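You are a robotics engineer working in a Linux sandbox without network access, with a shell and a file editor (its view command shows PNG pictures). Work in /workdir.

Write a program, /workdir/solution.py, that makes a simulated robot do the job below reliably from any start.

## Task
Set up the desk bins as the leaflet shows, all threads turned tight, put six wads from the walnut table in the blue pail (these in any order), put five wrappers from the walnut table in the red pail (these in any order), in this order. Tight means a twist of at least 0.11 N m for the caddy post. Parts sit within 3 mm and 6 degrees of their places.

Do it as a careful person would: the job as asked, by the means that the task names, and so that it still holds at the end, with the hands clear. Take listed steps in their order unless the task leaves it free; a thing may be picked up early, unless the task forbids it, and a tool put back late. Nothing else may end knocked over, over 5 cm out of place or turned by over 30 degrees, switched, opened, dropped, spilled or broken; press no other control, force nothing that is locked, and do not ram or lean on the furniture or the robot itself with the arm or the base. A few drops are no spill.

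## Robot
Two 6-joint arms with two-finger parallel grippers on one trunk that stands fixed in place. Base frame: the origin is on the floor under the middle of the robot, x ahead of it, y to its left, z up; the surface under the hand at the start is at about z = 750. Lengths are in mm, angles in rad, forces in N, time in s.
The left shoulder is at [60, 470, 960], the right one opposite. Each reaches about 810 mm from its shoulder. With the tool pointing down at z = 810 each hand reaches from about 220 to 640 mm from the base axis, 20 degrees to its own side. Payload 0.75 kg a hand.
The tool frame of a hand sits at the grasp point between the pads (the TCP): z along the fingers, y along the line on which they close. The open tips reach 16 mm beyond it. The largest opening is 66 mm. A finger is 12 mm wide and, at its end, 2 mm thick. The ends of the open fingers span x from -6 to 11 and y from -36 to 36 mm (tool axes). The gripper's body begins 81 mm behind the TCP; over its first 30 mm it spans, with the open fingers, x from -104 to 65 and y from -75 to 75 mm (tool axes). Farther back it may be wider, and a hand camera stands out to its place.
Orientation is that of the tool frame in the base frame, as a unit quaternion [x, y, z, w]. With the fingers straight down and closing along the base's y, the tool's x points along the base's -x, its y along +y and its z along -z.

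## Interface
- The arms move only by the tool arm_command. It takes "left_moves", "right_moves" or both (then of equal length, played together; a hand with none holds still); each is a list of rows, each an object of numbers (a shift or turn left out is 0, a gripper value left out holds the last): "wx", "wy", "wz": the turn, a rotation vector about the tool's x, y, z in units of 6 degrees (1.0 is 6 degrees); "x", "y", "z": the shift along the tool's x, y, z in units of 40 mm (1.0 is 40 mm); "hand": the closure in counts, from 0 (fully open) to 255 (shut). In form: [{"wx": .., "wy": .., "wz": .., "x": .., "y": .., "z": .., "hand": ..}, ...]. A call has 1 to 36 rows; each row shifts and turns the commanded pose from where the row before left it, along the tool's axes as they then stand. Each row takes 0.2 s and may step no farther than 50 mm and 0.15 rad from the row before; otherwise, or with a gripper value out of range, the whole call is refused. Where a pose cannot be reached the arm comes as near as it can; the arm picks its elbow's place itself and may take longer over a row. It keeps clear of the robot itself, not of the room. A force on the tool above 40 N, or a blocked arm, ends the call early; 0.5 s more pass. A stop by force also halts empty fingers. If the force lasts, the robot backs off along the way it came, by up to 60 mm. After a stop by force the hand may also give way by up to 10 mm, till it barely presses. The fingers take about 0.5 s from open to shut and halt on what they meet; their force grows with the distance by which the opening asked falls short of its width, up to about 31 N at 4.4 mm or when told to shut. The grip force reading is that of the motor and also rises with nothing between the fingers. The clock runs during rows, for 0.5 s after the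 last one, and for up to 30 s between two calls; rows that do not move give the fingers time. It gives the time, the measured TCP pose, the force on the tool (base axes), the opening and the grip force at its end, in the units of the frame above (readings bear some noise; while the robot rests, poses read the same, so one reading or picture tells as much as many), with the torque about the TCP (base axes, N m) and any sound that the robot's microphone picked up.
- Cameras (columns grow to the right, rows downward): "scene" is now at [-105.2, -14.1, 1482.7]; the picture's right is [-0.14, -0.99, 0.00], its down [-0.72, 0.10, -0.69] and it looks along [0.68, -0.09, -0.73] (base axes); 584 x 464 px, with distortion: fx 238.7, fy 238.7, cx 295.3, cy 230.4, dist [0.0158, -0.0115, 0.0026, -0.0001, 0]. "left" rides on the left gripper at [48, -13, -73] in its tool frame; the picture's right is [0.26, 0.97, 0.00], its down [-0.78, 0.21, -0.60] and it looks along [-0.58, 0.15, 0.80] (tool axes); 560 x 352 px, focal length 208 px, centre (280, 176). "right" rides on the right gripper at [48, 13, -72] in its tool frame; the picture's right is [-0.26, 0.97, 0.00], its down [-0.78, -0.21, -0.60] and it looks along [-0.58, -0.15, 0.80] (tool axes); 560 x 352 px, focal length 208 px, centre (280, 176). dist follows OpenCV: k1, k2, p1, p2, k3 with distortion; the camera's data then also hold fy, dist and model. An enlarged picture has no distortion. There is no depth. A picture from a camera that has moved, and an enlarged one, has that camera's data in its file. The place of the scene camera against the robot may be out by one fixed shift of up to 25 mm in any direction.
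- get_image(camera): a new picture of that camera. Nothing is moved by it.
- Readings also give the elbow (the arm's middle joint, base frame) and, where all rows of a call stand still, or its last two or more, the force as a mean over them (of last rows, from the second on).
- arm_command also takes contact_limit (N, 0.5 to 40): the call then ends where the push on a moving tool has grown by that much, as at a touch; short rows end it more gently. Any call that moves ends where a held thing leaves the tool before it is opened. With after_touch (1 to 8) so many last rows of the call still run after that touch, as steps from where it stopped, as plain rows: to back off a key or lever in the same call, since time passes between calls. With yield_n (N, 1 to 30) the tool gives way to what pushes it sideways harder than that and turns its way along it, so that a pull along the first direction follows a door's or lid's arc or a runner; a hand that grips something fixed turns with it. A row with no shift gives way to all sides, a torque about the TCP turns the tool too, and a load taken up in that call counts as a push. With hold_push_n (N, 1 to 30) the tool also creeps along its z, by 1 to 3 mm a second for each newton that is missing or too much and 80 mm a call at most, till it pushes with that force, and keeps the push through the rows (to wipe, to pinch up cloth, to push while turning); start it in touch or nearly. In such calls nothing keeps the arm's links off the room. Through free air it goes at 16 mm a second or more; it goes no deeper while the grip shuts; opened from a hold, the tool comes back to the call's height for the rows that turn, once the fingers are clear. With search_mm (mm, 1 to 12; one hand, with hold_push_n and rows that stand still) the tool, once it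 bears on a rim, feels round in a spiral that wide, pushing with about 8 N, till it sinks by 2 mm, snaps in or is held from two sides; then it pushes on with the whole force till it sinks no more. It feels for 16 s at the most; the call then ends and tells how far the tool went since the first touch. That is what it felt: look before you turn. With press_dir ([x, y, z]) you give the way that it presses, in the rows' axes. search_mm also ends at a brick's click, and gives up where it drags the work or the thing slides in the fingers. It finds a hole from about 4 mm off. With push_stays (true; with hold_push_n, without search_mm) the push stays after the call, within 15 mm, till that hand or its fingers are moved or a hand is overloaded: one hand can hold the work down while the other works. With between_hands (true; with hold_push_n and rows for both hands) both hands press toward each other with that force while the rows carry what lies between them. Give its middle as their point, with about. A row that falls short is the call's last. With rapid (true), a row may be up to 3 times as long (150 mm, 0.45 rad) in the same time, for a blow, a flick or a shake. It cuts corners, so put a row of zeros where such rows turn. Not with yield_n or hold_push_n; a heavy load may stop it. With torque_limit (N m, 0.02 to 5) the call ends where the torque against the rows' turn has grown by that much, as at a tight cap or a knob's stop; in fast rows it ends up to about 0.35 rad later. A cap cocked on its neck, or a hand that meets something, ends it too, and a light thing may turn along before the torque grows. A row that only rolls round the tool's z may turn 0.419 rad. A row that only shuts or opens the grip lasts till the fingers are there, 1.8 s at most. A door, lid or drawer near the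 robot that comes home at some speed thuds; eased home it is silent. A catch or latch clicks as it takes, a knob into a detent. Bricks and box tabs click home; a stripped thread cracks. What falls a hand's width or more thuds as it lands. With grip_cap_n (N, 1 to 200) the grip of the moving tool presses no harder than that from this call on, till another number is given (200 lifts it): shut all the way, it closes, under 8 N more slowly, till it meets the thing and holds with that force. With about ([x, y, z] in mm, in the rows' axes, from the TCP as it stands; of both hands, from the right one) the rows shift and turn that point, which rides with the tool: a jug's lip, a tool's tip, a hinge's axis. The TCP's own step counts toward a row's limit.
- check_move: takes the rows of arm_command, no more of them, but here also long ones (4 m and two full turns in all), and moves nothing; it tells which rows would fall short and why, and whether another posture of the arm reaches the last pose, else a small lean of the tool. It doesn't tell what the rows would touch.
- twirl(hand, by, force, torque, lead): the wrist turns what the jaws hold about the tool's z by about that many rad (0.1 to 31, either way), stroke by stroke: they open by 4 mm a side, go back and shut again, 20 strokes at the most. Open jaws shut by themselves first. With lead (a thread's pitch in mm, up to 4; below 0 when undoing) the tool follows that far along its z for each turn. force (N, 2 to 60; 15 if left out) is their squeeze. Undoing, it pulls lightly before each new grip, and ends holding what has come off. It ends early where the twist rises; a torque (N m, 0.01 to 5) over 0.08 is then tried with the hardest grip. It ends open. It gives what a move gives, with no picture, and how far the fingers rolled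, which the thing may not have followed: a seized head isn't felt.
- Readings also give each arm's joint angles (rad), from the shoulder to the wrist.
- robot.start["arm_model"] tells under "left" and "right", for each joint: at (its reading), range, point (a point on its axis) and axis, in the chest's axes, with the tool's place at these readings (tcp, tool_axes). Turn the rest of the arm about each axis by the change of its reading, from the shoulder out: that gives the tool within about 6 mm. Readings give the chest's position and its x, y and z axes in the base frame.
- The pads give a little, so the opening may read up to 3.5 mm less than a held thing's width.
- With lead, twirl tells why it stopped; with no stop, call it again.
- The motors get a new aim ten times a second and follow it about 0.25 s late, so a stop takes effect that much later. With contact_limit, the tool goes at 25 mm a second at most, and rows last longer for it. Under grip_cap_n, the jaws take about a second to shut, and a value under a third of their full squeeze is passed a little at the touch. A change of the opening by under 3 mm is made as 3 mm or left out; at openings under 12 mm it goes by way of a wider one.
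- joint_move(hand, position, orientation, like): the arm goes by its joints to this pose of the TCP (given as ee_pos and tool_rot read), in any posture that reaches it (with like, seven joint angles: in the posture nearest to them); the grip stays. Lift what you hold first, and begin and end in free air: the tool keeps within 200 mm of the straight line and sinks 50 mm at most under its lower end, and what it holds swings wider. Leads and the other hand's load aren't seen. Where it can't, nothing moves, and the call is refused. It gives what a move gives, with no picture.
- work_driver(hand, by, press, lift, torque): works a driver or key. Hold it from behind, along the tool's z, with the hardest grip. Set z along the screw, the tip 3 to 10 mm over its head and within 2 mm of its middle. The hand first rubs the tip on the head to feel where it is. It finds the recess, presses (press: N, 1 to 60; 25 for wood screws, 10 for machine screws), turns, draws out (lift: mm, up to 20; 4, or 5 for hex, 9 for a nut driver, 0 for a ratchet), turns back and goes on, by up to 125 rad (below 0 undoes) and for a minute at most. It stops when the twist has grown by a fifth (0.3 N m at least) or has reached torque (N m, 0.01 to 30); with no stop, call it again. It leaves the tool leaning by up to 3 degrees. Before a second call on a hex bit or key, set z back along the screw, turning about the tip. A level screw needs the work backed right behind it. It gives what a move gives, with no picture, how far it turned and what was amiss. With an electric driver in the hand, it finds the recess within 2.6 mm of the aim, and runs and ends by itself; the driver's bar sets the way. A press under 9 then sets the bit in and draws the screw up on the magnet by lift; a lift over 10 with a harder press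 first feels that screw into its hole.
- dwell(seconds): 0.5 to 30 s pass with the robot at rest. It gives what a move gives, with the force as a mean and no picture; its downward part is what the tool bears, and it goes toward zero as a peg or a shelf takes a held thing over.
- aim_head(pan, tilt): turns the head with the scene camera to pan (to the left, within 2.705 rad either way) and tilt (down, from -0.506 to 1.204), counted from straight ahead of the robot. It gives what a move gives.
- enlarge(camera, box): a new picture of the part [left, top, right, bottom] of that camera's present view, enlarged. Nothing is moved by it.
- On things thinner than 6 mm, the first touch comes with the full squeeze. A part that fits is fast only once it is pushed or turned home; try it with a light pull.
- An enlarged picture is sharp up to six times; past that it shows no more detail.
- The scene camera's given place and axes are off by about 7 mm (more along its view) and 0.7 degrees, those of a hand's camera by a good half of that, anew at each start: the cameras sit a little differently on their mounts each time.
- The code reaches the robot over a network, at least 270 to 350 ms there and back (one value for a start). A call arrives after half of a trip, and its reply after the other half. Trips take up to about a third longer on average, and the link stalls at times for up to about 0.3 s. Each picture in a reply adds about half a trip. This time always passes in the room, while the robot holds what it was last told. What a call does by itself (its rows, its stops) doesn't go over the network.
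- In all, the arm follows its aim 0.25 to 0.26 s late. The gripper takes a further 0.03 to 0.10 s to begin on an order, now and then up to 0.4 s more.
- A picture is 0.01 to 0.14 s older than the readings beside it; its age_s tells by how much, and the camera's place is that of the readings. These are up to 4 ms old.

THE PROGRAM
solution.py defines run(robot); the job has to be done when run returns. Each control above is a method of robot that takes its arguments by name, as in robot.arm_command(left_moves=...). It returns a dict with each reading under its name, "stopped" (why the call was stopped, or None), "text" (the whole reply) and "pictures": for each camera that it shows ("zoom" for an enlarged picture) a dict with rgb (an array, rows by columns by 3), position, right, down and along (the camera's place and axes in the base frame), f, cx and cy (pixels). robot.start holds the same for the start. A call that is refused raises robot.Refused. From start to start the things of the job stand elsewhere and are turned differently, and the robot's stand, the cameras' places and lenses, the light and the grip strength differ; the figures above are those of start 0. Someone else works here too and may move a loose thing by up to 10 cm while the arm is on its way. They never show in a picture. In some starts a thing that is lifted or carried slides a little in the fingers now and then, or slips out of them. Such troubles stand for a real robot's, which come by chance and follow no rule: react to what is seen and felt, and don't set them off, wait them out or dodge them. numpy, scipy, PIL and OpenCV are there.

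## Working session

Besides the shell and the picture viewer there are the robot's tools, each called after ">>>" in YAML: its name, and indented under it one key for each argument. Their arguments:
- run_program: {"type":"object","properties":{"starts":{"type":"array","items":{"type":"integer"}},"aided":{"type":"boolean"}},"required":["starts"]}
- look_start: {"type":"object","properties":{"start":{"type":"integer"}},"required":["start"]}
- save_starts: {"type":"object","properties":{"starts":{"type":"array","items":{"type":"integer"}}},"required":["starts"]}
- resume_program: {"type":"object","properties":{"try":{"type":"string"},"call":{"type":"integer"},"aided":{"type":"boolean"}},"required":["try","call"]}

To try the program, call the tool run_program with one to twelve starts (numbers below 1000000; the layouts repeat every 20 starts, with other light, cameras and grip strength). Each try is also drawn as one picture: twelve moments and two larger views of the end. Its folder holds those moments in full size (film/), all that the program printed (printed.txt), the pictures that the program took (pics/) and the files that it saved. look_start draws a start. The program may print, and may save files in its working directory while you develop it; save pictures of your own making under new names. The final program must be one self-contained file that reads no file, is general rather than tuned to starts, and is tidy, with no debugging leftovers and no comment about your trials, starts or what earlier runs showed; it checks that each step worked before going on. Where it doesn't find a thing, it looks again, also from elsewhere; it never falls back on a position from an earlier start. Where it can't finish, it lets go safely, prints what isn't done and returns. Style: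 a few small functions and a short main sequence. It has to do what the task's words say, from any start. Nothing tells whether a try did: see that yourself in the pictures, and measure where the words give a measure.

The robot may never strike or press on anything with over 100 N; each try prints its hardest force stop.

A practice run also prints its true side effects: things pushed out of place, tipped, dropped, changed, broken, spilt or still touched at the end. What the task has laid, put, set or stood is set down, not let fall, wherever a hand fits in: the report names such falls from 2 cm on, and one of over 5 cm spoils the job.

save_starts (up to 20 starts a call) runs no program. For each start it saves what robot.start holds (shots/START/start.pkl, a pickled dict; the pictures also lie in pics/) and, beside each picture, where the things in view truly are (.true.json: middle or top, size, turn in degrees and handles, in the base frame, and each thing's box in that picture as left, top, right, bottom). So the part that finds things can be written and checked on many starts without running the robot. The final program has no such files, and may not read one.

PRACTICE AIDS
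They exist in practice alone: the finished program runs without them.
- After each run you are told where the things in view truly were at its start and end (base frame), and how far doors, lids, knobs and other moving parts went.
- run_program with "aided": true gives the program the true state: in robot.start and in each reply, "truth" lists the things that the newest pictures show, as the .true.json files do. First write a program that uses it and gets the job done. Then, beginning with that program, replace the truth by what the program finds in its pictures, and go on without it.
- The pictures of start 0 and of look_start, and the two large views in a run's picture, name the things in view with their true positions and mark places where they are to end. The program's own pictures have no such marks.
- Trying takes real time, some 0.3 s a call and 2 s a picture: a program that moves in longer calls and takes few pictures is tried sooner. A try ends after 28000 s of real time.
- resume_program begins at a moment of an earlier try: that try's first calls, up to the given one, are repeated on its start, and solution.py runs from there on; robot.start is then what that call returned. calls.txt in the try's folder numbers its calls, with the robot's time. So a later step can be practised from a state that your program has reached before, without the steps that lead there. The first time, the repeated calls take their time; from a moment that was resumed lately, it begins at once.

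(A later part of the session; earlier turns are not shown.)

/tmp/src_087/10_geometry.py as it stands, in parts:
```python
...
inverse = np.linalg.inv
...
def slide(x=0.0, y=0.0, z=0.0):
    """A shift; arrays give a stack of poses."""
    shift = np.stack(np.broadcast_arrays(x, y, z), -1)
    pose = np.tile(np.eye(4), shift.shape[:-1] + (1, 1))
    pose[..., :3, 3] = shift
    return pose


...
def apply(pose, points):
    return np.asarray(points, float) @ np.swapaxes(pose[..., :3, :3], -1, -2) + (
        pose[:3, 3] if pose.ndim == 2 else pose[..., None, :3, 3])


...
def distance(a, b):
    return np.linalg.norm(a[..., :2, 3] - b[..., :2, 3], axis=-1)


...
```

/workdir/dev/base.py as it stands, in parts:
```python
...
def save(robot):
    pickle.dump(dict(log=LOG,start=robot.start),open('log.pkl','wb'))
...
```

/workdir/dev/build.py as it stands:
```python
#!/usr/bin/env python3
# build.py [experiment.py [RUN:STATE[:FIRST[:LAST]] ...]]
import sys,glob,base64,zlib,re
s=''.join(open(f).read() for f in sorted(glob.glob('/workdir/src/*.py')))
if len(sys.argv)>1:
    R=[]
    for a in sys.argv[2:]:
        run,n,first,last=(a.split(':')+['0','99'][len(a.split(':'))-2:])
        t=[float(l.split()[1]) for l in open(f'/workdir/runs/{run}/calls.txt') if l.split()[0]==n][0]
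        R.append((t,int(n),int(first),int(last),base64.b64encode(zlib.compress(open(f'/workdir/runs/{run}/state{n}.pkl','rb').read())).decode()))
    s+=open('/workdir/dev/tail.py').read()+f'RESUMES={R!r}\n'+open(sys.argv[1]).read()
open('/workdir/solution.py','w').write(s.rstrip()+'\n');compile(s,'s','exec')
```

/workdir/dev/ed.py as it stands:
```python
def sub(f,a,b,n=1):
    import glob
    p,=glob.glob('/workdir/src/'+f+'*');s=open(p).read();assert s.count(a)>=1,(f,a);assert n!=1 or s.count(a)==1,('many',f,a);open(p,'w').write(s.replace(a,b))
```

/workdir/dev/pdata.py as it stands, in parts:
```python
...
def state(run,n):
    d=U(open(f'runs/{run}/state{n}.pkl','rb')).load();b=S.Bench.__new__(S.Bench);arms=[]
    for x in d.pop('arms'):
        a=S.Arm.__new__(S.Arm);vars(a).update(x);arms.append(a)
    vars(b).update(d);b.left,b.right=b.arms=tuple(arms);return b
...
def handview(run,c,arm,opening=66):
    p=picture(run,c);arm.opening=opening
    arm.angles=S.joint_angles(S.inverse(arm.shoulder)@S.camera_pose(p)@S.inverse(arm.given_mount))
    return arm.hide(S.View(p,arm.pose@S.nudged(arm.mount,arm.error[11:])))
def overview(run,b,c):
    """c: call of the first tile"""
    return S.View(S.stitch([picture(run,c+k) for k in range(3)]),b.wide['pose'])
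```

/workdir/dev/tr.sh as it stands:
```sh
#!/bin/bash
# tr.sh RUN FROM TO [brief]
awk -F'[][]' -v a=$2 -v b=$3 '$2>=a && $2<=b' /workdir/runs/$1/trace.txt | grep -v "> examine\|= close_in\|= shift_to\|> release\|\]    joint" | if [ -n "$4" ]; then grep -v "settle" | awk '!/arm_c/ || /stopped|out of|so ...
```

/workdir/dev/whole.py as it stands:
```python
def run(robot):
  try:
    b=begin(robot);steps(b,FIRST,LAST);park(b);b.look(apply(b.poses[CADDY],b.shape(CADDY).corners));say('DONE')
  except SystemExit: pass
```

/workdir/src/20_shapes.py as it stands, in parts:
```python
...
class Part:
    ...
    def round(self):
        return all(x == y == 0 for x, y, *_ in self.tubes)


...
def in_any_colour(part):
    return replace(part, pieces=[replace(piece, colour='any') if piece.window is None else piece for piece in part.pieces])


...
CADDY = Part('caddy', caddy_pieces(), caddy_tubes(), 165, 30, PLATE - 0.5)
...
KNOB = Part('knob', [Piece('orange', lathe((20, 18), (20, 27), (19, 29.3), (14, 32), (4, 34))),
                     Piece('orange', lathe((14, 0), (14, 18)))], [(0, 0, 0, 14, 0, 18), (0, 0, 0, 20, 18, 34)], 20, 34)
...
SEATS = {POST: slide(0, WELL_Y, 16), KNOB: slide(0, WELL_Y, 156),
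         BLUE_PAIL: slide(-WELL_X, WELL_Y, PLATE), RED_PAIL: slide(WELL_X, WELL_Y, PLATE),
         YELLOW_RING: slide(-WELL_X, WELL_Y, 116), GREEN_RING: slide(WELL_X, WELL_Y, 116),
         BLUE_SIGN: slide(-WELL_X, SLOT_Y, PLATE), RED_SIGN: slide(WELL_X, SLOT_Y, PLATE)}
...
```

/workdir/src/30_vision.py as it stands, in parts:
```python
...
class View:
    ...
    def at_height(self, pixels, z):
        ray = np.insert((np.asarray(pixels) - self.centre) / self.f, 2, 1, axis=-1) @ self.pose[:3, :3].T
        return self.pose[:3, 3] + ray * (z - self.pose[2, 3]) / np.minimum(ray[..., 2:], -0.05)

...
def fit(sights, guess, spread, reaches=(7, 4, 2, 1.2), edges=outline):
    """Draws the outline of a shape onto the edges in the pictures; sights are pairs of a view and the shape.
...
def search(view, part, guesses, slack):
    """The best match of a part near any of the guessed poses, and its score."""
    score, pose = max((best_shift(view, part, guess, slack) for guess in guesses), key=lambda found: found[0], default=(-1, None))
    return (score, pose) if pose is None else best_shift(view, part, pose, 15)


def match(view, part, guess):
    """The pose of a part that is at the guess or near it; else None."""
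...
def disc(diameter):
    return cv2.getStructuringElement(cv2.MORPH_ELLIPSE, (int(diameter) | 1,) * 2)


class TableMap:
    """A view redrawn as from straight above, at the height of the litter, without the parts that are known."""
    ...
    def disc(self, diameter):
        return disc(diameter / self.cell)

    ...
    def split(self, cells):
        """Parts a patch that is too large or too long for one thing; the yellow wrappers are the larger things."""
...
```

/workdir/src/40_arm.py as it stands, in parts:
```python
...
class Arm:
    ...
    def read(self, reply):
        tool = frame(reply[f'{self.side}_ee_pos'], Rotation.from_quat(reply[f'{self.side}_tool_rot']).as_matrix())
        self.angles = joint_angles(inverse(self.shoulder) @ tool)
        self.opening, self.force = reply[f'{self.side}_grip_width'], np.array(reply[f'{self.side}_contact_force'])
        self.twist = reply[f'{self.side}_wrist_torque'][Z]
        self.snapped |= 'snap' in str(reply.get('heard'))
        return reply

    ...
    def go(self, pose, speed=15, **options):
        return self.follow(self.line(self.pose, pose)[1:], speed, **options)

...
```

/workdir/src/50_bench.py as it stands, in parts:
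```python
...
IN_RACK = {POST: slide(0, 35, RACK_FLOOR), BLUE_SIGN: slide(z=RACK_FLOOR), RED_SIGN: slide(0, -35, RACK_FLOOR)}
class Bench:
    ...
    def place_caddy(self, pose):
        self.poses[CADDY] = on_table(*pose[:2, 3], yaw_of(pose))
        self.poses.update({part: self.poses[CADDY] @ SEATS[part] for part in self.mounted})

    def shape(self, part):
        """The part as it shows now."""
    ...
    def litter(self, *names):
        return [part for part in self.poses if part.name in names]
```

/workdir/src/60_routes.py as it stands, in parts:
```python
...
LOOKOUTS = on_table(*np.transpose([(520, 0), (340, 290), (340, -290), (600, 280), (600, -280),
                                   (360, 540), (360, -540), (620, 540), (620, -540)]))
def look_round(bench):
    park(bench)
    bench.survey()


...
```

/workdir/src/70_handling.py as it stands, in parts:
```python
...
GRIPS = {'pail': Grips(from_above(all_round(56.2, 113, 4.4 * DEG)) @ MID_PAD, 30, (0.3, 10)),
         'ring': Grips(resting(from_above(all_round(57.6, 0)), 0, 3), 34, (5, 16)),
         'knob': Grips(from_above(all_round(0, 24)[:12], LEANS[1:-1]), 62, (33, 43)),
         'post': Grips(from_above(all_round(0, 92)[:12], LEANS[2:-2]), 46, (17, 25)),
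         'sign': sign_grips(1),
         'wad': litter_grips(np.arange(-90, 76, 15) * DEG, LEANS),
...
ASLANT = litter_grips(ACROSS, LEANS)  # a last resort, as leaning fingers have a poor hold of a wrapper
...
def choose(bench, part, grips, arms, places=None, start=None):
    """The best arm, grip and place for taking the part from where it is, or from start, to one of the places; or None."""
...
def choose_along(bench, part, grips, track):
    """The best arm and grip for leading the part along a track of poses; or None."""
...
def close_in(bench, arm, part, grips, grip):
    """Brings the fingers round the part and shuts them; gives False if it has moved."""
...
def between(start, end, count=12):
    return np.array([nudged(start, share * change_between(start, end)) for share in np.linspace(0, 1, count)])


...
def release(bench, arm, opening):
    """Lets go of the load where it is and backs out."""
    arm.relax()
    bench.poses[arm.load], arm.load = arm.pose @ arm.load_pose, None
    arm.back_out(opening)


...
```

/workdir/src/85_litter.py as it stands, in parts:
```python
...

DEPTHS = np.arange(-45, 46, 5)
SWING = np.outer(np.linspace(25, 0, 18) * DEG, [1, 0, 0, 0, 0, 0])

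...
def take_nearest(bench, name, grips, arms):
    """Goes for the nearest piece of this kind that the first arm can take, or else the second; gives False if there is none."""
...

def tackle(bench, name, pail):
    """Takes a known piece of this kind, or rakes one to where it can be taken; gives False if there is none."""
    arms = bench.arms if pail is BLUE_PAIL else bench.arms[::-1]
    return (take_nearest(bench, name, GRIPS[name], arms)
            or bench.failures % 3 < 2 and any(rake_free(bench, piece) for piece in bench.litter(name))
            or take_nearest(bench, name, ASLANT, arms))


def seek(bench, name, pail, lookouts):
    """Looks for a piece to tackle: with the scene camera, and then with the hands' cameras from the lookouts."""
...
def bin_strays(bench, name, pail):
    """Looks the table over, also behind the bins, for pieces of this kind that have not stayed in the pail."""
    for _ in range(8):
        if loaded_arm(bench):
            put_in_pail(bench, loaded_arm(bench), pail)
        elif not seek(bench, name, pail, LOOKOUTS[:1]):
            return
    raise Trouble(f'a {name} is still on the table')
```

View /tmp/m.png

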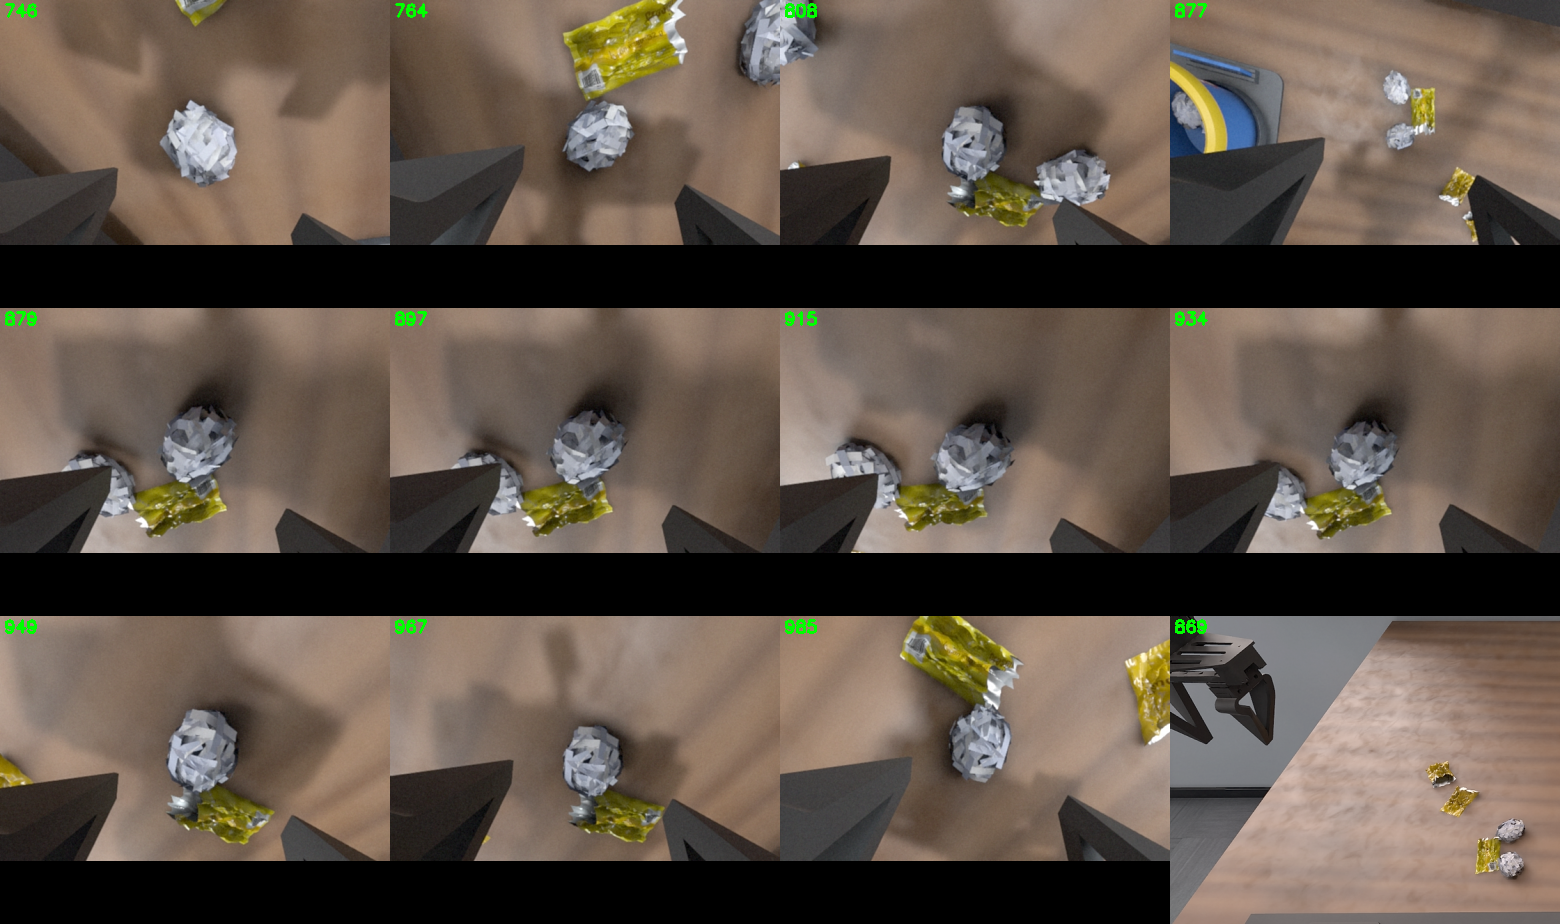

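```bash
cd /workdir && cat dev/rs.sh dev/tail.py | head -150; cat > /tmp/t2.py <<'E'
exec(open('dev/pdata.py').read())
import time
b=state('097_start197',788)
for p,q in b.poses.items(): print(p.name,q[:3,3].round())
w=b.litter('wad')[0];c=b.poses[S.CADDY].copy()
G=S.GRIPS['knob']
for dx in (0,-25):
  for dy in (0,-40,40,-80,80,-120,120,-160,160,-200,200):
    b.place_caddy(S.slide(dx,dy)@c);t=time.time()
    r=[bool(S.choose(b,w,S.GRIPS['wad'],[a])) for a in b.arms]
    k=[bool(S.choose(b,S.KNOB,G,[a])) for a in b.arms]
    print(dx,dy,r,k,round(time.time()-t,2))
E
python3 /tmp/t2.py
```

```text
#!/bin/bash
# rs.sh RUN:STATE:FIRST[:LAST] ...
python3 dev/build.py dev/whole.py "$@"


# ================================================================ development hooks
import pickle, base64, zlib, time, traceback, functools
np.set_printoptions(suppress=True, linewidth=200, precision=1)
NAMES={'bin caddy':CADDY,'blue pail':BLUE_PAIL,'red pail':RED_PAIL,'caddy post':POST,'carrying knob':KNOB,'yellow pail ring':YELLOW_RING,'green pail ring':GREEN_RING,'blue sign':BLUE_SIGN,'red sign':RED_SIGN,'rack':RACK}
LOGF=open('trace.txt','w')
class Spy:
    def __init__(s,robot,n=0): s.r=robot;s.start=robot.start;s.Refused=robot.Refused;s.n=n;s.last=robot.start;s.truth=None
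    def __getattr__(s,name):
        f=getattr(s.r,name)
        def call(**k):
            s.n+=1
            r=f(**k);s.last=r
            if r.get('truth') and r.get('pictures'): s.truth=r['truth']
            if name not in('enlarge','get_image','check_move'):
                side=k.get('hand') or ('left' if 'left_moves' in k else 'right');rows=k.get(side+'_moves',[])
                o={a:b for a,b in k.items() if a not in('left_moves','right_moves','hand','position','orientation')}
                extra=[l for l in r['text'].split('\n') if not l.startswith(('stops so far','left joints','right joints','left_','right_','time_s','chest','head','truth'))]
                log(f"   {name[:5]} {side[0]} n={len(rows)} {o or ''} p={np.array(r[side+'_ee_pos'])} F={np.array(r[side+'_contact_force'])} w={r[side+'_grip_width']} T={r[side+'_wrist_torque'][2]} t={r['time_s']}",*[e[:260] for e in extra])
            return r
        return call
SPY=None
def log(*a): print(f'[{SPY.n}]',*a,file=LOGF,flush=True)
def say(*a): log('##',*a);print(f'[{SPY.n}]',*a)
def tilt_of(pose): return np.arccos(np.clip(pose[2,2],-1,1))
def show(x):
    if isinstance(x,Part): return x.name
    if isinstance(x,Arm): return x.side
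    if isinstance(x,np.ndarray) and x.shape==(4,4): return f"<{x[:3,3]} y{yaw_of(x)/DEG:.1f} t{min(tilt_of(x),np.pi-tilt_of(x))/DEG:.1f}>"
    if isinstance(x,np.ndarray): return str(x) if x.size<8 else f'a{x.shape}'
    if isinstance(x,(tuple,list)): return '('+','.join(show(y) for y in x[:4])+')'
    if isinstance(x,(float,np.floating)): return f'{x:.2f}'
    if isinstance(x,(int,str,bool,np.bool_)) or x is None: return str(x)
    return '.'
def traced(f,enter=False):
    @functools.wraps(f)
    def g(*a,**k):
        if enter: log('>',f.__name__,*[show(x) for x in a if not isinstance(x,Bench)])
        t=time.process_time()
        try: r=f(*a,**k)
        except Trouble as e:
            log('!',f.__name__,e);raise
        if not enter or r is not None: log('=',f.__name__,*[show(x) for x in a if not isinstance(x,Bench)],'->',show(r),f'{time.process_time()-t:.1f}s')
        return r
    return g
_fit=fit
DUMP=[p.name for p in (*LOOSE,CADDY)]
def fit(sights,guess,*a,**k):
    pose,share=_fit(sights,guess,*a,**k)
    if isinstance(sights[0][1],Part):
        if sights[0][0].rgb.shape[1]<900:
            log('  fit',sights[0][1].name,show(pose),'d',change_between(guess,pose)/[1,1,1,DEG,DEG,DEG],f'share {share:.2f}',*[f"TRUE {t['centre']} y{t.get('yaw')} t{t.get('tilt')}".replace('.0','') for t in SPY.truth or () if 'centre' in t and getattr(NAMES.get(t['name']),'name',0)==sights[0][1].name])
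            if DUMP and sights[0][1].name in DUMP: pickle.dump(([(v.pose,v.f,v.centre,cv2.imencode('.png',v.hidden)[1]) for v,_ in sights],guess,a,k),open(f'fit{SPY.n:04d}.pkl','wb'))
            for j,(v,part) in enumerate(sights):
                im=(255*(np.clip(v.rgb[:,:,::-1],0,255)/255.)**.7).astype(np.uint8);im[v.hidden>0]//=2
                for c,P,n in outline(v,part,pose):
                    for u in v.project(apply(pose,P)):
                        if np.all(abs(u)<3000): cv2.circle(im,tuple(int(round(q*16)) for q in u),9,(255,255,255),-1,cv2.LINE_AA,4)
                cv2.imwrite(f'fit{SPY.n:04d}_{j}.jpg',im)
    return pose,share
_settle=Arm.settle
def settle(self,pose,*a,**k):
    n=SPY.n;d0=change_between(pose,self.pose)/[1,1,1,DEG,DEG,DEG];r=_settle(self,pose,*a,**k)
    log('  settle',d0,'->',change_between(pose,self.pose)/[1,1,1,DEG,DEG,DEG],SPY.n-n);t=self.trim.copy();_weigh(self);log('  trim',np.round(t[1:3]/DEG,2).tolist(),'obs',np.round(self.trim[1:3]/DEG,2).tolist());self.trim=t;return r
Arm.settle=settle
_weigh=Arm.weigh
def weigh(self):
    t=self.trim.copy();_weigh(self);log('  weigh',np.round(t[1:3]/DEG,2).tolist(),'->',np.round(self.trim[1:3]/DEG,2).tolist())
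Arm.weigh=weigh
_isdown=is_down
def is_down(b,arm,place,h):
    r=_isdown(b,arm,place,h);log('  is_down',arm.load.name,r,f'{height_above(arm,place):.1f}<{h:.1f}',change_between(place,arm.pose@arm.load_pose)/[1,1,1,DEG,DEG,DEG],'w',arm.opening);return r
class Pk(pickle.Pickler):
    def persistent_id(s,o):
        if isinstance(o,Part): return next((('n',k) for k,v in NAMES.items() if v is o),('s',o.name,id(o)))
        if isinstance(o,Spy): return ('r',)
class Up(pickle.Unpickler):
    made={}
    def persistent_load(s,i):
        return NAMES[i[1]] if i[0]=='n' else SPY if i[0]=='r' else s.made.setdefault(i,scrap(i[1]))
def checkpoint(b,tag):
    v=lambda w:dict(f=w.f,cx=w.centre[0]+.5,cy=w.centre[1]+.5,shape=w.rgb.shape,pose=w.pose)
    d={k:x for k,x in vars(b).items() if k not in('left','right','arms','wide','map')}
    d['wide']=v(b.wide);d['arms']=[dict(vars(a),wide=v(a.wide)) for a in b.arms]
    with open(f'state{SPY.n}.pkl','wb') as f: Pk(f).dump(d)
    log('checkpoint',tag,SPY.n)
def restore(blob):
    import io
    d=Up(io.BytesIO(zlib.decompress(base64.b64decode(blob)))).load()
    v=lambda w:View(dict(w,rgb=np.zeros(w['shape'],np.uint8)),w['pose'])
    b=Bench.__new__(Bench);arms=[]
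    for x in d.pop('arms'):
        a=Arm.__new__(Arm);a.snapped=False;vars(a).update(x);a.wide=v(a.wide);a.read(SPY.start);arms.append(a)
    vars(b).update(d);b.wide=v(b.wide);b.left,b.right=b.arms=tuple(arms);b.map=None
    if not any(a.load for a in arms): look_round(b)
    return b
def begin(robot):
    global SPY,FIRST,LAST
    RESUME=min(RESUMES,key=lambda r:abs(r[0]-robot.start['time_s']),default=None) if robot.start['time_s']>1 else None
    FIRST,LAST=RESUME[2:4] if RESUME else (0,99)
    SPY=Spy(robot,RESUME[1] if RESUME else 0)
    for n in TRACE:
        if n in globals(): globals()[n]=traced(globals()[n],True)
    return restore(RESUME[4]) if RESUME else Bench(SPY)
TRACE='hook_in lead_to sight_owl put_in screw_tight tighten put_aside calibrate close_in set_down release shift_to pick_for fetch_caddy clear_lane drag_once hand_over examine snap_home put_in_pail way_into rake rake_free seek recover look_down_on'.split()

def steps(b,first,last=99):
    for name,f,*a in STEPS[first:last]:
        log('STEP',name);guarded(b,attempt,f,*a);checkpoint(b,name)
_attempt=attempt
def attempt(b,f,*a):
    @functools.wraps(f)
    def g(b,*a):
        try: return f(b,*a)
        except (Trouble,SPY.Refused) as e:
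            say('trouble',f.__name__,*map(show,a),':',e);checkpoint(b,'trouble');raise
        except Exception:
            say('BUG',traceback.format_exc()[-700:]);checkpoint(b,'bug');raise
    return _attempt(b,g,*a)
_recover=recover
def recover(b):
    try: return _recover(b)
    except Trouble as e:
        say('trouble in recover:',e);raise
    except Exception:
        say('BUG in recover',traceback.format_exc()[-700:]);raise
def guarded(b,f,*a):
    try: return f(b,*a)
    except Exception as e:
        say('FAILED',f.__name__,repr(e) if isinstance(e,Trouble) else traceback.format_exc()[-900:]);checkpoint(b,'failed');raise SystemExit
rack [ 478. -307.  750.]
caddy [354.  11. 750.]
post [368.  11. 766.]
yellow ring [370.  91. 866.]
green ring [367. -69. 866.]
red pail [367. -69. 758.]
knob [368.  11. 906.]
red sign [293. -68. 758.]
blue sign [295.  92. 758.]
blue pail [370.  91. 758.]
wrapper [278. 331. 750.]
wrapper [280. 484. 750.]
wrapper [353. 309. 750.]
wrapper [436. 404. 750.]
wrapper [667. 127. 750.]
wad [460. -17. 750.]
0 0 [False, False] [True, True] 0.28
0 -40 [False, False] [True, True] 0.27
0 40 [False, False] [True, True] 0.26
0 -80 [False, False] [True, True] 0.29
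0 80 [False, False] [True, True] 0.25
0 -120 [False, False] [True, True] 0.25
0 120 [False, True] [True, True] 0.23
0 -160 [False, False] [True, True] 0.23
0 160 [False, True] [True, True] 0.21
0 -200 [True, False] [True, True] 0.21
0 200 [True, True] [True, False] 0.18
-25 0 [True, True] [True, True] 0.25
-25 -40 [False, True] [True, True] 0.27
-25 40 [True, True] [True, True] 0.26
-25 -80 [True, True] [True, True] 0.27
-25 80 [True, True] [True, True] 0.24
-25 -120 [True, True] [True, True] 0.26
-25 120 [False, True] [True, True] 0.22
-25 -160 [True, True] [True, True] 0.23
-25 160 [True, True] [True, True] 0.22
-25 -200 [True, True] [True, True] 0.2
-25 200 [True, True] [True, True] 0.18
```

```bash
cd /workdir && grep -n "TABLE_X" src/10*.py src/2*.py | head -3; cat > /tmp/e2.py <<'E'
exec(open('dev/ed.py').read())
sub('85','''DEPTHS = np.arange(-45, 46, 5)
''','''DEPTHS, NEAREST_X = np.arange(-45, 46, 5), 314.0
''')
sub('85','''def tackle(bench, name, pail):
    """Takes a known piece of this kind, or rakes one to where it can be taken; gives False if there is none."""
''','''def make_room(bench, piece):
    """Draws the bins nearer by their knob, if the piece lies close behind them; gives False where that is of no use."""
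    caddy, grips, shift = bench.poses[CADDY], GRIPS['knob'], slide(NEAREST_X - bench.poses[CADDY][0, 3])
    across, behind = apply(inverse(caddy), bench.poses[piece][:3, 3])[:2]
    if not (abs(across) < 170 and 74 < behind < 170 and shift[0, 3] < -12):
        return False
    choice = choose_along(bench, KNOB, grips, between(caddy, shift @ caddy) @ SEATS[KNOB])
    if choice and close_in(bench, choice[0], KNOB, grips, choice[1]):
        arm, start = choice[0], choice[0].pose
        arm.go(slide(z=3) @ start, 2, push=-4)  # the hand bears their weight, lest they tip
        arm.go(slide(z=3) @ shift @ start, 4, push=-4)
        arm.go(shift @ start, 2)
        release(bench, arm, grips.opening)
        bench.place_caddy(shift @ caddy)
        look_round(bench)
    return bool(choice)


def tackle(bench, name, pail):
    """Takes a known piece of this kind, or does what it can to lay one free; gives False if there is none."""
''')
sub('85','''            or take_nearest(bench, name, ASLANT, arms))
''','''            or take_nearest(bench, name, ASLANT, arms)
            or bench.failures % 3 < 2 and any(make_room(bench, piece) for piece in bench.litter(name)))
''')
sub('85','''        elif not seek(bench, name, pail, LOOKOUTS[:1]):
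            return
''','''        elif not seek(bench, name, pail, LOOKOUTS[:1]):
            if bench.litter(name):
                print(f'Not done: a {name} lies where no hand gets at it')
            return
''')
E
python3 /tmp/e2.py; sed -i "s/rake_free seek recover/rake_free make_room seek recover/" dev/tail.py; bash dev/rs.sh 097_start197:753:24; sed -n 1,40p src/10*.py
```

```text
src/10_geometry.py:15:TABLE, TABLE_X, TABLE_Y = 750.0, (205, 880), (-760, 760)
"""Assembles the desk bins after their leaflet, then sorts the litter into them.

Lengths are in mm and angles in rad. Poses are 4x4 matrices in the base frame, with the table at
z = TABLE. The scene camera and both arms are first calibrated on the caddy, whose shape is known.
"""
import contextlib
import itertools
from dataclasses import dataclass, replace

import cv2
import numpy as np
from scipy.optimize import least_squares
from scipy.spatial.transform import Rotation

TABLE, TABLE_X, TABLE_Y = 750.0, (205, 880), (-760, 760)
DEG = np.pi / 180
X, Y, Z = 0, 1, 2
inverse = np.linalg.inv


class Trouble(Exception):
    """A step has not worked."""


# ---------------------------------------------------------------- geometry

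def unit(vectors):
    return vectors / (np.linalg.norm(vectors, axis=-1, keepdims=True) + 1e-12)


def wrap(angle):
    return (angle + np.pi) % (2 * np.pi) - np.pi


def slide(x=0.0, y=0.0, z=0.0):
    """A shift; arrays give a stack of poses."""
    shift = np.stack(np.broadcast_arrays(x, y, z), -1)
    pose = np.tile(np.eye(4), shift.shape[:-1] + (1, 1))
    pose[..., :3, 3] = shift
    return pose
```

>>> resume_program:
  try: "097_start197"
  call: 753

```text
start 197: the program ran to its end; ended at 1728 s after 209 calls; force stops 0; side effects: none; picture: runs/098_start197/film.png
truly, at the start (base frame, mm): bin caddy middle [499.0, 137.0, 765.0], turned -75.0 degrees; blue pail middle [595.0, 381.0, 810.0], turned -86.0 degrees; blue sign middle [477.0, -308.0, 779.0], turned -101.0 degrees; red pail middle [595.0, -105.0, 810.0], turned -90.0 degrees; red sign middle [442.0, -302.0, 779.0], turned -101.0 degrees; caddy post middle [511.0, -315.0, 834.0], turned 79.0 degrees; carrying knob middle [439.0, 533.0, 767.0], turned 95.0 degrees; yellow pail ring middle [553.0, 656.0, 758.0], turned 162.0 degrees; green pail ring middle [620.0, -258.0, 758.0], turned -91.0 degrees; wad middle [478.0, -402.0, 763.0], turned -172.0 degrees; wad middle [422.0, -160.0, 762.0], turned 4.0 degrees; wad middle [376.0, -280.0, 763.0], turned 178.0 degrees; wad middle [558.0, 518.0, 762.0], turned 61.0 degrees; wad middle [360.0, 429.0, 763.0], turned -124.0 degrees; wrapper middle [442.0, 411.0, 760.0], turned -102.0 degrees; wrapper middle [299.0, 102.0, 760.0], turned -12.0 degrees
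truly, at the end (base frame, mm): bin caddy middle [321.0, 12.0, 765.0], turned -95.0 degrees; blue pail middle [344.0, 91.0, 818.0], turned -93.0 degrees; blue sign middle [268.0, 97.0, 779.0], turned -96.0 degrees; red pail middle [328.0, -69.0, 818.0], turned -97.0 degrees; red sign middle [253.0, -63.0, 779.0], turned -95.0 degrees; caddy post middle [334.0, 10.0, 842.0], turned -155.0 degrees; carrying knob middle [334.0, 10.0, 923.0], turned 4.0 degrees; yellow pail ring middle [344.0, 91.0, 874.0], turned 33.0 degrees; green pail ring middle [328.0, -69.0, 874.0], turned -37.0 degrees; wad middle [317.0, 71.0, 780.0], turned -49.0 degrees; blue pail top [344.0, 91.0, 762.0], turned -93.0 degrees; wad middle [338.0, 89.0, 775.0], turned 133.0 degrees; wad middle [352.0, 123.0, 777.0], turned 2.0 degrees; wad middle [361.0, 62.0, 777.0], turned 35.0 degrees; wad middle [360.0, 95.0, 793.0], turned 91.0 degrees; wrapper middle [357.0, -69.0, 783.0], turned -86.0 degrees
[962] DONE
```

```bash
cd /workdir; W=150 dev/tr.sh 098_start197 775 850 | grep -v "fit post\|settle\|trim\|way_into" | cut -c1-150 | head -90; cd runs/098_start197; python3 - <<'E'
from PIL import Image
im=Image.open('film.png');im.crop((0,600,640,1000)).resize((1280,800)).save('/tmp/m.png')
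E
```

```text
[775] fit caddy <[354.1 10.6 750. ] y-90.9 t0.0> d [-0.4 -0.1 0. -0. -0. -0.1] share 0.79
[776] arm_c r n=7 p=[366.1 99.9 880.7] F=[-0.5 1.3 1.1] w=23.4 T=-0.04 t=1330.1
[777] arm_c r n=1 p=[365.5 98.6 875.4] F=[-4.1 -8.1 0.5] w=34.6 T=-0.02 t=1331.4
[778] arm_c r n=5 p=[360. 86.4 915.4] F=[ 5. 9.2 -1.1] w=34.6 T=0.01 t=1333.2
[779] arm_c r n=1 p=[359.8 84.6 915.4] F=[5.1 9.4 0.7] w=65.9 T=-0.02 t=1334.5
[779] > seek wad blue pail a(1, 4, 4)
[780] arm_c r n=21 p=[ 281.4 -519.6 1084.4] F=[3.6 0. 1.1] w=65.9 T=0.02 t=1339.7
[785] fit caddy <[354.4 10.7 750. ] y-90.8 t0.0> d [ 0.4 0.1 0. -0. 0. 0.1] share 0.59
[786] fit caddy <[354.5 10.7 750. ] y-90.8 t0.0> d [-3.8 0.4 0. 0. 0. 2.1] share 0.61
[786] > look_down_on <[520. 0. 750.] y0.0 t0.0>
[787] arm_c l n=17 p=[ 483.4 22.1 1013.9] F=[-4.4 3.7 -2.1] w=65.9 T=-0.04 t=1349.1
[788] > rake_free wad
[789] arm_c l n=17 p=[ 282.6 521.1 1078.1] F=[2.4 1. 1.1] w=65.9 T=0.01 t=1354.2
[791] arm_c r n=27 p=[475. -21.6 862.1] F=[-5.7 -6.9 -0.1] w=65.9 T=-0.01 t=1361.7
[792] = examine right wad -> True 0.1s
[792] = rake_free wad -> False 11.1s
[792] > make_room wad
[792] > close_in left knob . <[ 0. 0. 24.] y-120.0 t10.0>
[793] arm_c r n=27 p=[ 283. -520. 1080.1] F=[ 2.8 -0.4 1.4] w=65.9 T=0.02 t=1380.2
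[795] arm_c l n=15 p=[358.2 19. 996.6] F=[-3.1 4.1 -0.9] w=65.9 T=-0.01 t=1385.4
[796] fit knob <[369.4 10.1 906. ] y-90.8 t0.0> d [ 0.9 -0.5 0. -0. -0. -0. ] share 1.00
[796] = examine left knob -> True 0.0s
[797] arm_c l n=1 p=[358.6 18.3 996.2] F=[-3.6 5.8 -1.7] w=62.1 T=-0.02 t=1387.1
[798] arm_c l n=4 p=[365.9 14.8 956. ] F=[ 0.4 -0.2 1.5] w=62.1 T=0.02 t=1388.8
[799] arm_c l n=4 {'contact_limit': 10} p=[370.3 11.2 928.8] F=[1.2 0.1 1.9] w=62.1 T=0.0 t=1390.8
[800] arm_c l n=1 {'grip_cap_n': 200} p=[370.4 11.6 926.1] F=[ 0.5 -0.8 6.5] w=36.2 T=-0.05 t=1392.6
[801] arm_c l n=12 p=[370. 13.3 927.6] F=[-2. 1.9 -9.7] w=36.2 T=0.04 t=1395.9
[802] arm_c l n=12 p=[337.5 14.5 928.6] F=[ 7. -9. -2.8] w=36.2 T=-0.09 t=1399.2
[803] arm_c l n=10 p=[337.1 14.5 926.6] F=[ 6.5 -6.7 1.3] w=36.2 T=-0.08 t=1402.1
[803] weigh [0.0, 0.0] -> [-0.77, -0.25]
[804] arm_c l n=1 p=[337.1 14.6 926.6] F=[ 0.7 -1.3 -6.5] w=36.2 T=-0.07 t=1403.1
[805] arm_c l n=1 p=[336.5 15.5 926.9] F=[-2.4 4.5 -1. ] w=62.1 T=0.02 t=1405.3
[806] arm_c l n=4 p=[330.7 19.8 979.1] F=[ 2. -0.7 -1.7] w=62.1 T=-0.02 t=1407.0
[807] arm_c l n=15 p=[ 281.6 520.9 1083.7] F=[2.3 0.2 0.8] w=62.1 T=0.0 t=1410.9
[812] fit caddy <[317. 13.2 750. ] y-91.7 t0.0> d [ 3. 2.4 -0. 0. 0. -0.9] share 0.32
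[813] fit caddy <[322.3 14.1 750. ] y-95.4 t0.0> d [-4.9 0.2 0. 0. -0. 2.3] share 0.72
[813] = make_room wad -> True 1.7s
[813] = seek wad blue pail a(1, 4, 4) -> True 14.4s
[813] > seek wad blue pail a(1, 4, 4)
[817] fit caddy <[322.4 14.1 750. ] y-95.4 t0.0> d [ 0.1 -0. 0. 0. -0. 0. ] share 0.70
[817] > look_down_on <[520. 0. 750.] y0.0 t0.0>
[818] arm_c l n=16 p=[489.1 24.4 991. ] F=[-4.5 5.7 -1.5] w=62.1 T=0.03 t=1422.8
[819] > close_in right wad . <[ 0. 0. 20.3] y135.0 t20.0>
[820] arm_c l n=16 p=[ 284.3 518.5 1080.9] F=[3.2 0.3 1.4] w=62.1 T=0.01 t=1427.6
[822] arm_c r n=18 p=[471.5 -30.5 832.9] F=[-7.4 -6.4 1.5] w=65.9 T=-0.05 t=1433.2
[823] = examine right wad -> True 0.0s
[824] arm_c r n=4 p=[460.9 -21.4 792.5] F=[ 0. -0.1 1.7] w=65.9 T=-0.02 t=1435.5
[825] arm_c r n=4 {'contact_limit': 10} p=[454.5 -15.4 765.9] F=[ 0.4 -0.4 1.3] w=65.9 T=0.07 t=1437.5
[826] arm_c r n=1 p=[454.2 -15.3 764.6] F=[-0.3 -2. 1.4] w=65.9 T=0.05 t=1438.5
[827] arm_c r n=1 p=[454.3 -15.4 764.3] F=[-6.1 -6.9 6.2] w=65.9 T=0.05 t=1439.7
[828] arm_c r n=1 {'grip_cap_n': 12} p=[455.1 -14.4 764.4] F=[-5. -5. 5.4] w=39.4 T=-0.05 t=1442.8
[828] weigh [0.0, 0.0] -> [0.21, 0.99]
[829] arm_c r n=1 p=[454.9 -14.6 764.4] F=[0.4 1.4 3. ] w=37.4 T=0.05 t=1443.8
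[830] arm_c r n=1 {'grip_cap_n': 20} p=[454.7 -15.8 764.4] F=[-0.3 -0.3 3.1] w=35.8 T=-0.02 t=1444.9
[831] arm_c r n=4 p=[450.5 -21.2 766.5] F=[ 4.3 4. -3. ] w=35.5 T=-0.03 t=1447.1
[831] = seek wad blue pail a(1, 4, 4) -> True 1.2s
[831] > put_in_pail right blue pail
[832] arm_c r n=36 p=[497.1 -19.6 910.7] F=[5.4 6. 0.8] w=35.5 T=-0.01 t=1456.3
[833] arm_c r n=5 p=[326.5 96.9 905.8] F=[-0.5 0. -1. ] w=35.5 T=0.0 t=1458.1
[835] fit caddy <[322.2 14.1 750. ] y-95.4 t0.0> d [-0.3 -0.1 0. 0. -0. -0.1] share 0.79
[836] arm_c r n=7 p=[338.2 95.9 864.4] F=[-0.4 0.9 2.1] w=35.5 T=0.01 t=1461.7
[837] arm_c r n=1 p=[338.9 95.1 863.6] F=[-2.3 -3.7 1.4] w=45.4 T=0.01 t=1463.0
[838] arm_c r n=5 p=[332.7 84.6 902.9] F=[ 0.9 1.6 -2.3] w=45.4 T=0.0 t=1464.9
[839] arm_c r n=1 p=[333.2 85.7 906.1] F=[ 4. 9.3 -0.2] w=65.9 T=0.01 t=1466.2
[839] > seek wad blue pail a(1, 4, 4)
[840] arm_c r n=21 p=[ 279.7 -518.6 1072.1] F=[ 2.2 -1.1 1.3] w=65.9 T=-0.04 t=1471.3
[845] fit caddy <[322.3 13.6 750. ] y-95.4 t0.0> d [ 0.1 -0.5 0. 0. -0. 0. ] share 0.64
[845] > look_down_on <[520. 0. 750.] y0.0 t0.0>
[846] arm_c l n=17 p=[489.3 28.2 985.9] F=[-5.9 5.1 -0.7] w=62.1 T=0.01 t=1479.6
[847] = seek wad blue pail a(1, 4, 4) -> False 1.0s
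[847] checkpoint check for stray wads 847
[847] STEP put wrapper 1 in the red pail
[847] > close_in left wrapper . <[ 0. 0. 18.5] y180.0 t0.0>
[848] arm_c l n=1 p=[489.3 28.2 986. ] F=[-3.6 4.3 -1.8] w=65.9 T=0.03 t=1481.8
[849] arm_c l n=15 p=[284.2 484.4 832.7] F=[ 3.5 -0.9 -1.1] w=65.9 T=0.07 t=1485.7
[850] = examine left wrapper -> True 0.0s
```

View /tmp/m.png

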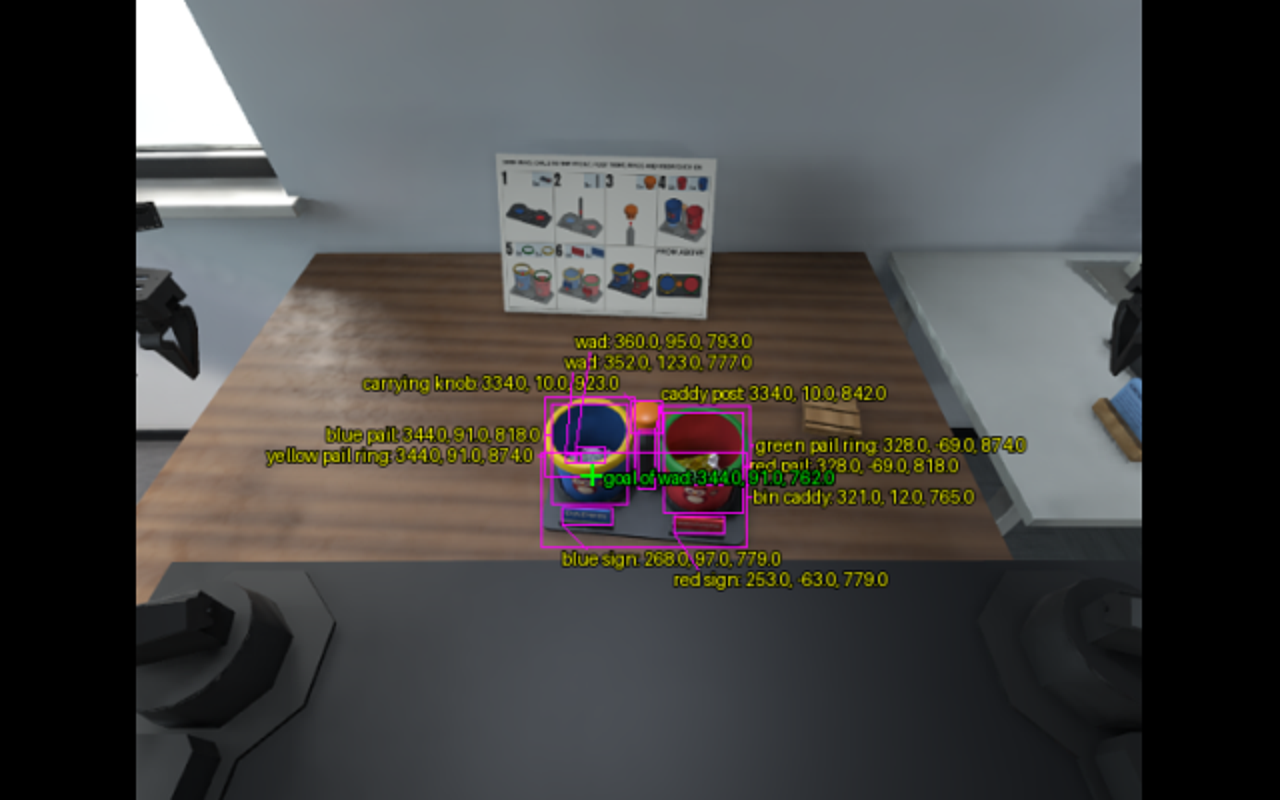

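```bash
cd /workdir && python3 dev/build.py dev/whole.py && cat > /tmp/t3.py <<'E'
exec(open('dev/pdata.py').read())
out=[]
for f in sorted(glob.glob('runs/09[357]_*/trace.txt')):
    run=f.split('/')[1];T=open(f).read()
    n=int(re.search(r'checkpoint find the things (\d+)',T)[1]);b=state(run,n)
    calls=[l for l in open(f'runs/{run}/calls.txt')]
    en=[int(l.split()[0]) for l in calls if 'enlarge' in l]
    v=overview(run,b,en[0])
    if S.RACK not in b.poses: print(run,'no rack');continue
    g=b.poses[S.RACK]@S.IN_RACK[S.POST]
    p,s=S.fit([(v,S.in_any_colour(S.POST))],g,S.ON_TABLE)
    f2=max(S.fit([(v,S.in_any_colour(S.POST))],S.slide(x,y)@g,S.ON_TABLE)[1] for x,y in ((0,70),(0,-70),(60,50),(60,-50)))
    print(run,f'{s:.2f} off {S.distance(p,g):.1f} vs old',f'{S.distance(p,b.poses[S.POST]):.1f}' if S.POST in b.poses else None,f'elsewhere {f2:.2f}')
E
python3 /tmp/t3.py
```

```text
093_start180 1.00 off 0.7 vs old 0.5 elsewhere 0.32
093_start181 0.97 off 0.1 vs old 0.2 elsewhere 0.46
093_start182 1.00 off 0.5 vs old 0.0 elsewhere 0.45
093_start183 0.97 off 0.9 vs old 0.2 elsewhere 0.24
093_start184 1.00 off 0.4 vs old 0.1 elsewhere 0.30
093_start185 0.97 off 0.4 vs old 0.1 elsewhere 0.16
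093_start186 1.00 off 1.0 vs old 0.1 elsewhere 0.33
093_start187 1.00 off 0.9 vs old 0.1 elsewhere 0.24
093_start188 0.97 off 0.2 vs old 0.6 elsewhere 0.31
093_start189 0.97 off 0.2 vs old 0.2 elsewhere 0.22
093_start190 1.00 off 0.7 vs old 0.0 elsewhere 0.22
093_start191 1.00 off 2.0 vs old 0.2 elsewhere 0.33
095_start192 1.00 off 0.6 vs old 0.1 elsewhere 0.40
095_start193 1.00 off 1.1 vs old 0.2 elsewhere 0.26
095_start194 0.97 off 0.7 vs old 0.3 elsewhere 0.22
095_start195 0.97 off 0.1 vs old 0.2 elsewhere 0.19
095_start196 1.00 off 1.0 vs old 0.2 elsewhere 0.28
095_start197 1.00 off 2.0 vs old 0.2 elsewhere 0.25
095_start198 0.95 off 0.8 vs old 0.2 elsewhere 0.33
095_start199 1.00 off 1.2 vs old 0.1 elsewhere 0.34
095_start200 1.00 off 0.1 vs old 0.2 elsewhere 0.33
095_start201 0.95 off 0.2 vs old 0.1 elsewhere 0.38
095_start202 0.97 off 0.1 vs old 0.2 elsewhere 0.37
095_start203 0.97 off 0.6 vs old 0.1 elsewhere 0.30
097_start195 0.97 off 0.2 vs old 0.1 elsewhere 0.19
097_start197 1.00 off 1.9 vs old 0.3 elsewhere 0.29
097_start204 1.00 off 0.2 vs old 0.2 elsewhere 0.29
097_start205 0.97 off 0.5 vs old None elsewhere 0.15
097_start206 0.97 off 0.6 vs old 0.1 elsewhere 0.32
097_start207 0.97 off 1.0 vs old 0.1 elsewhere 0.32
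097_start208 1.00 off 0.3 vs old 0.4 elsewhere 0.40
097_start209 0.97 off 0.3 vs old 0.2 elsewhere 0.22
097_start210 1.00 off 0.9 vs old 0.1 elsewhere 0.32
097_start211 0.97 off 0.3 vs old 0.2 elsewhere 0.33
097_start212 0.97 off 0.8 vs old 0.4 elsewhere 0.29
097_start213 1.00 off 1.9 vs old 0.1 elsewhere 0.23
```

```bash
cd /workdir && cat > /tmp/t4.py <<'E'
exec(open('dev/pdata.py').read())
import pickle
data=[]
for f in sorted(glob.glob('runs/09[57]_*/trace.txt')):
    run=f.split('/')[1];T=open(f).read()
    m=re.search(r'checkpoint calibrate the arms finely (\d+)',T)
    if not m: continue
    b=state(run,m[1])
    calls=[int(l.split()[0]) for l in open(f'runs/{run}/calls.txt') if 'enlarge' in l]
    P=sorted(glob.glob(f'runs/{run}/pics/*_zoom.png'),key=lambda f:int(os.path.basename(f).split('_')[0]))
    cp=[int(x) for x in re.findall(r'checkpoint .* (\d+)\n',T)]
    side=None
    for l in T.split('\n'):
        mm=re.match(r'\[(\d+)\]\s+arm_c (\w)',l)
        if mm: side=mm[2]
        mm=re.match(r'\[(\d+)\] (= examine \w+ (wad|wrapper) -> \w+|! examine the (wad|wrapper) is no longer)',l)
        if not mm: continue
        c=int(mm[1]);name=mm[3] or mm[4];ok=bool(mm[3])
        if c<int(m[1]): continue
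        arm=b.left if side=='l' else b.right
        v=handview(run,c,arm)
        h,w=v.rgb.shape[:2];mid=v.at_height([w/2,h/2],762)
        kit=state(run,max(x for x in cp if x<=c)).kit()
        tm=S.TableMap(v,mid[0]+np.array([-75,75]),mid[1]+np.array([-75,75]),kit)
        for k in ('points',): setattr(tm,k,getattr(tm,k).astype(np.float32))
        data.append((run,c,name,ok,tm,b.leaflet))
pickle.dump(data,open('/tmp/lit.pkl','wb'));print(len(data))
E
time python3 /tmp/t4.py
```

```text
286
real	0m10.755s
user	0m9.008s
sys	0m1.803s
```

```bash
cd /workdir && cat > /tmp/t5.py <<'E'
exec(open('dev/pdata.py').read())
data=pickle.load(open('/tmp/lit.pkl','rb'));R={}
for run,c,name,ok,tm,leaf in data:
    solid=cv2.morphologyEx((tm.rough|tm.yellow&tm.open).astype(np.uint8),cv2.MORPH_CLOSE,tm.disc(8))
    solid=cv2.morphologyEx(solid,cv2.MORPH_OPEN,tm.disc(19))
    n,lab=cv2.connectedComponents(solid)
    if n<2: R.setdefault((name,ok),[]).append((0,0,run,c));continue
    d=np.linalg.norm(np.argwhere(lab>0)-150,axis=1);L=lab[tuple(np.argwhere(lab>0)[d.argmin()])]
    patch=(lab==L)
    y=cv2.morphologyEx(cv2.morphologyEx(tm.yellow,cv2.MORPH_OPEN,tm.disc(3)),cv2.MORPH_CLOSE,tm.disc(10))
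    white=(patch&(y==0)).astype(np.uint8)
    r=cv2.distanceTransform(white,cv2.DIST_L2,5).max()*tm.cell*2
    R.setdefault((name,ok),[]).append((round(float(r)),round(float(tm.yellow[patch].mean()),2),run,c))
for k,v in R.items():
    v.sort();print(k,len(v),np.percentile([x[0] for x in v],[0,5,50,95,100]));print('  ',v[:4],v[-8:] if k[0]=='wrapper' else '');
    if not k[1]: print(v)
E
python3 /tmp/t5.py
```

```text
('wad', True) 140 [28. 38. 41. 45. 50.]
   [(28, 0.0, '097_start207', 693), (30, 0.0, '095_start195', 612), (30, 0.0, '097_start213', 648), (37, 0.0, '095_start199', 686)] 
('wrapper', True) 132 [ 4.  6. 14. 19. 22.]
   [(4, 0.85, '097_start211', 807), (5, 0.79, '095_start193', 805), (5, 0.81, '095_start196', 934), (5, 0.85, '097_start207', 809)] [(19, 0.6, '097_start204', 832), (19, 0.6, '097_start206', 697), (19, 0.6, '097_start211', 839), (20, 0.6, '097_start210', 836), (20, 0.63, '097_start209', 717), (21, 0.59, '095_start197', 749), (21, 0.61, '097_start213', 717), (22, 0.64, '097_start211', 785)]
('wad', False) 14 [ 0.   0.  20.  43.4 46. ]
   [(0, 0, '095_start193', 738), (0, 0, '095_start193', 754), (0, 0, '095_start196', 781), (0, 0, '095_start196', 795)] 
[(0, 0, '095_start193', 738), (0, 0, '095_start193', 754), (0, 0, '095_start196', 781), (0, 0, '095_start196', 795), (0, 0, '095_start196', 809), (0, 0, '095_start196', 823), (0, 0, '095_start202', 743), (40, 0.4, '097_start212', 949), (40, 0.41, '097_start212', 879), (40, 0.42, '097_start212', 897), (41, 0.41, '097_start212', 967), (41, 0.43, '097_start212', 764), (42, 0.4, '097_start212', 915), (46, 0.32, '097_start212', 808)]
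```

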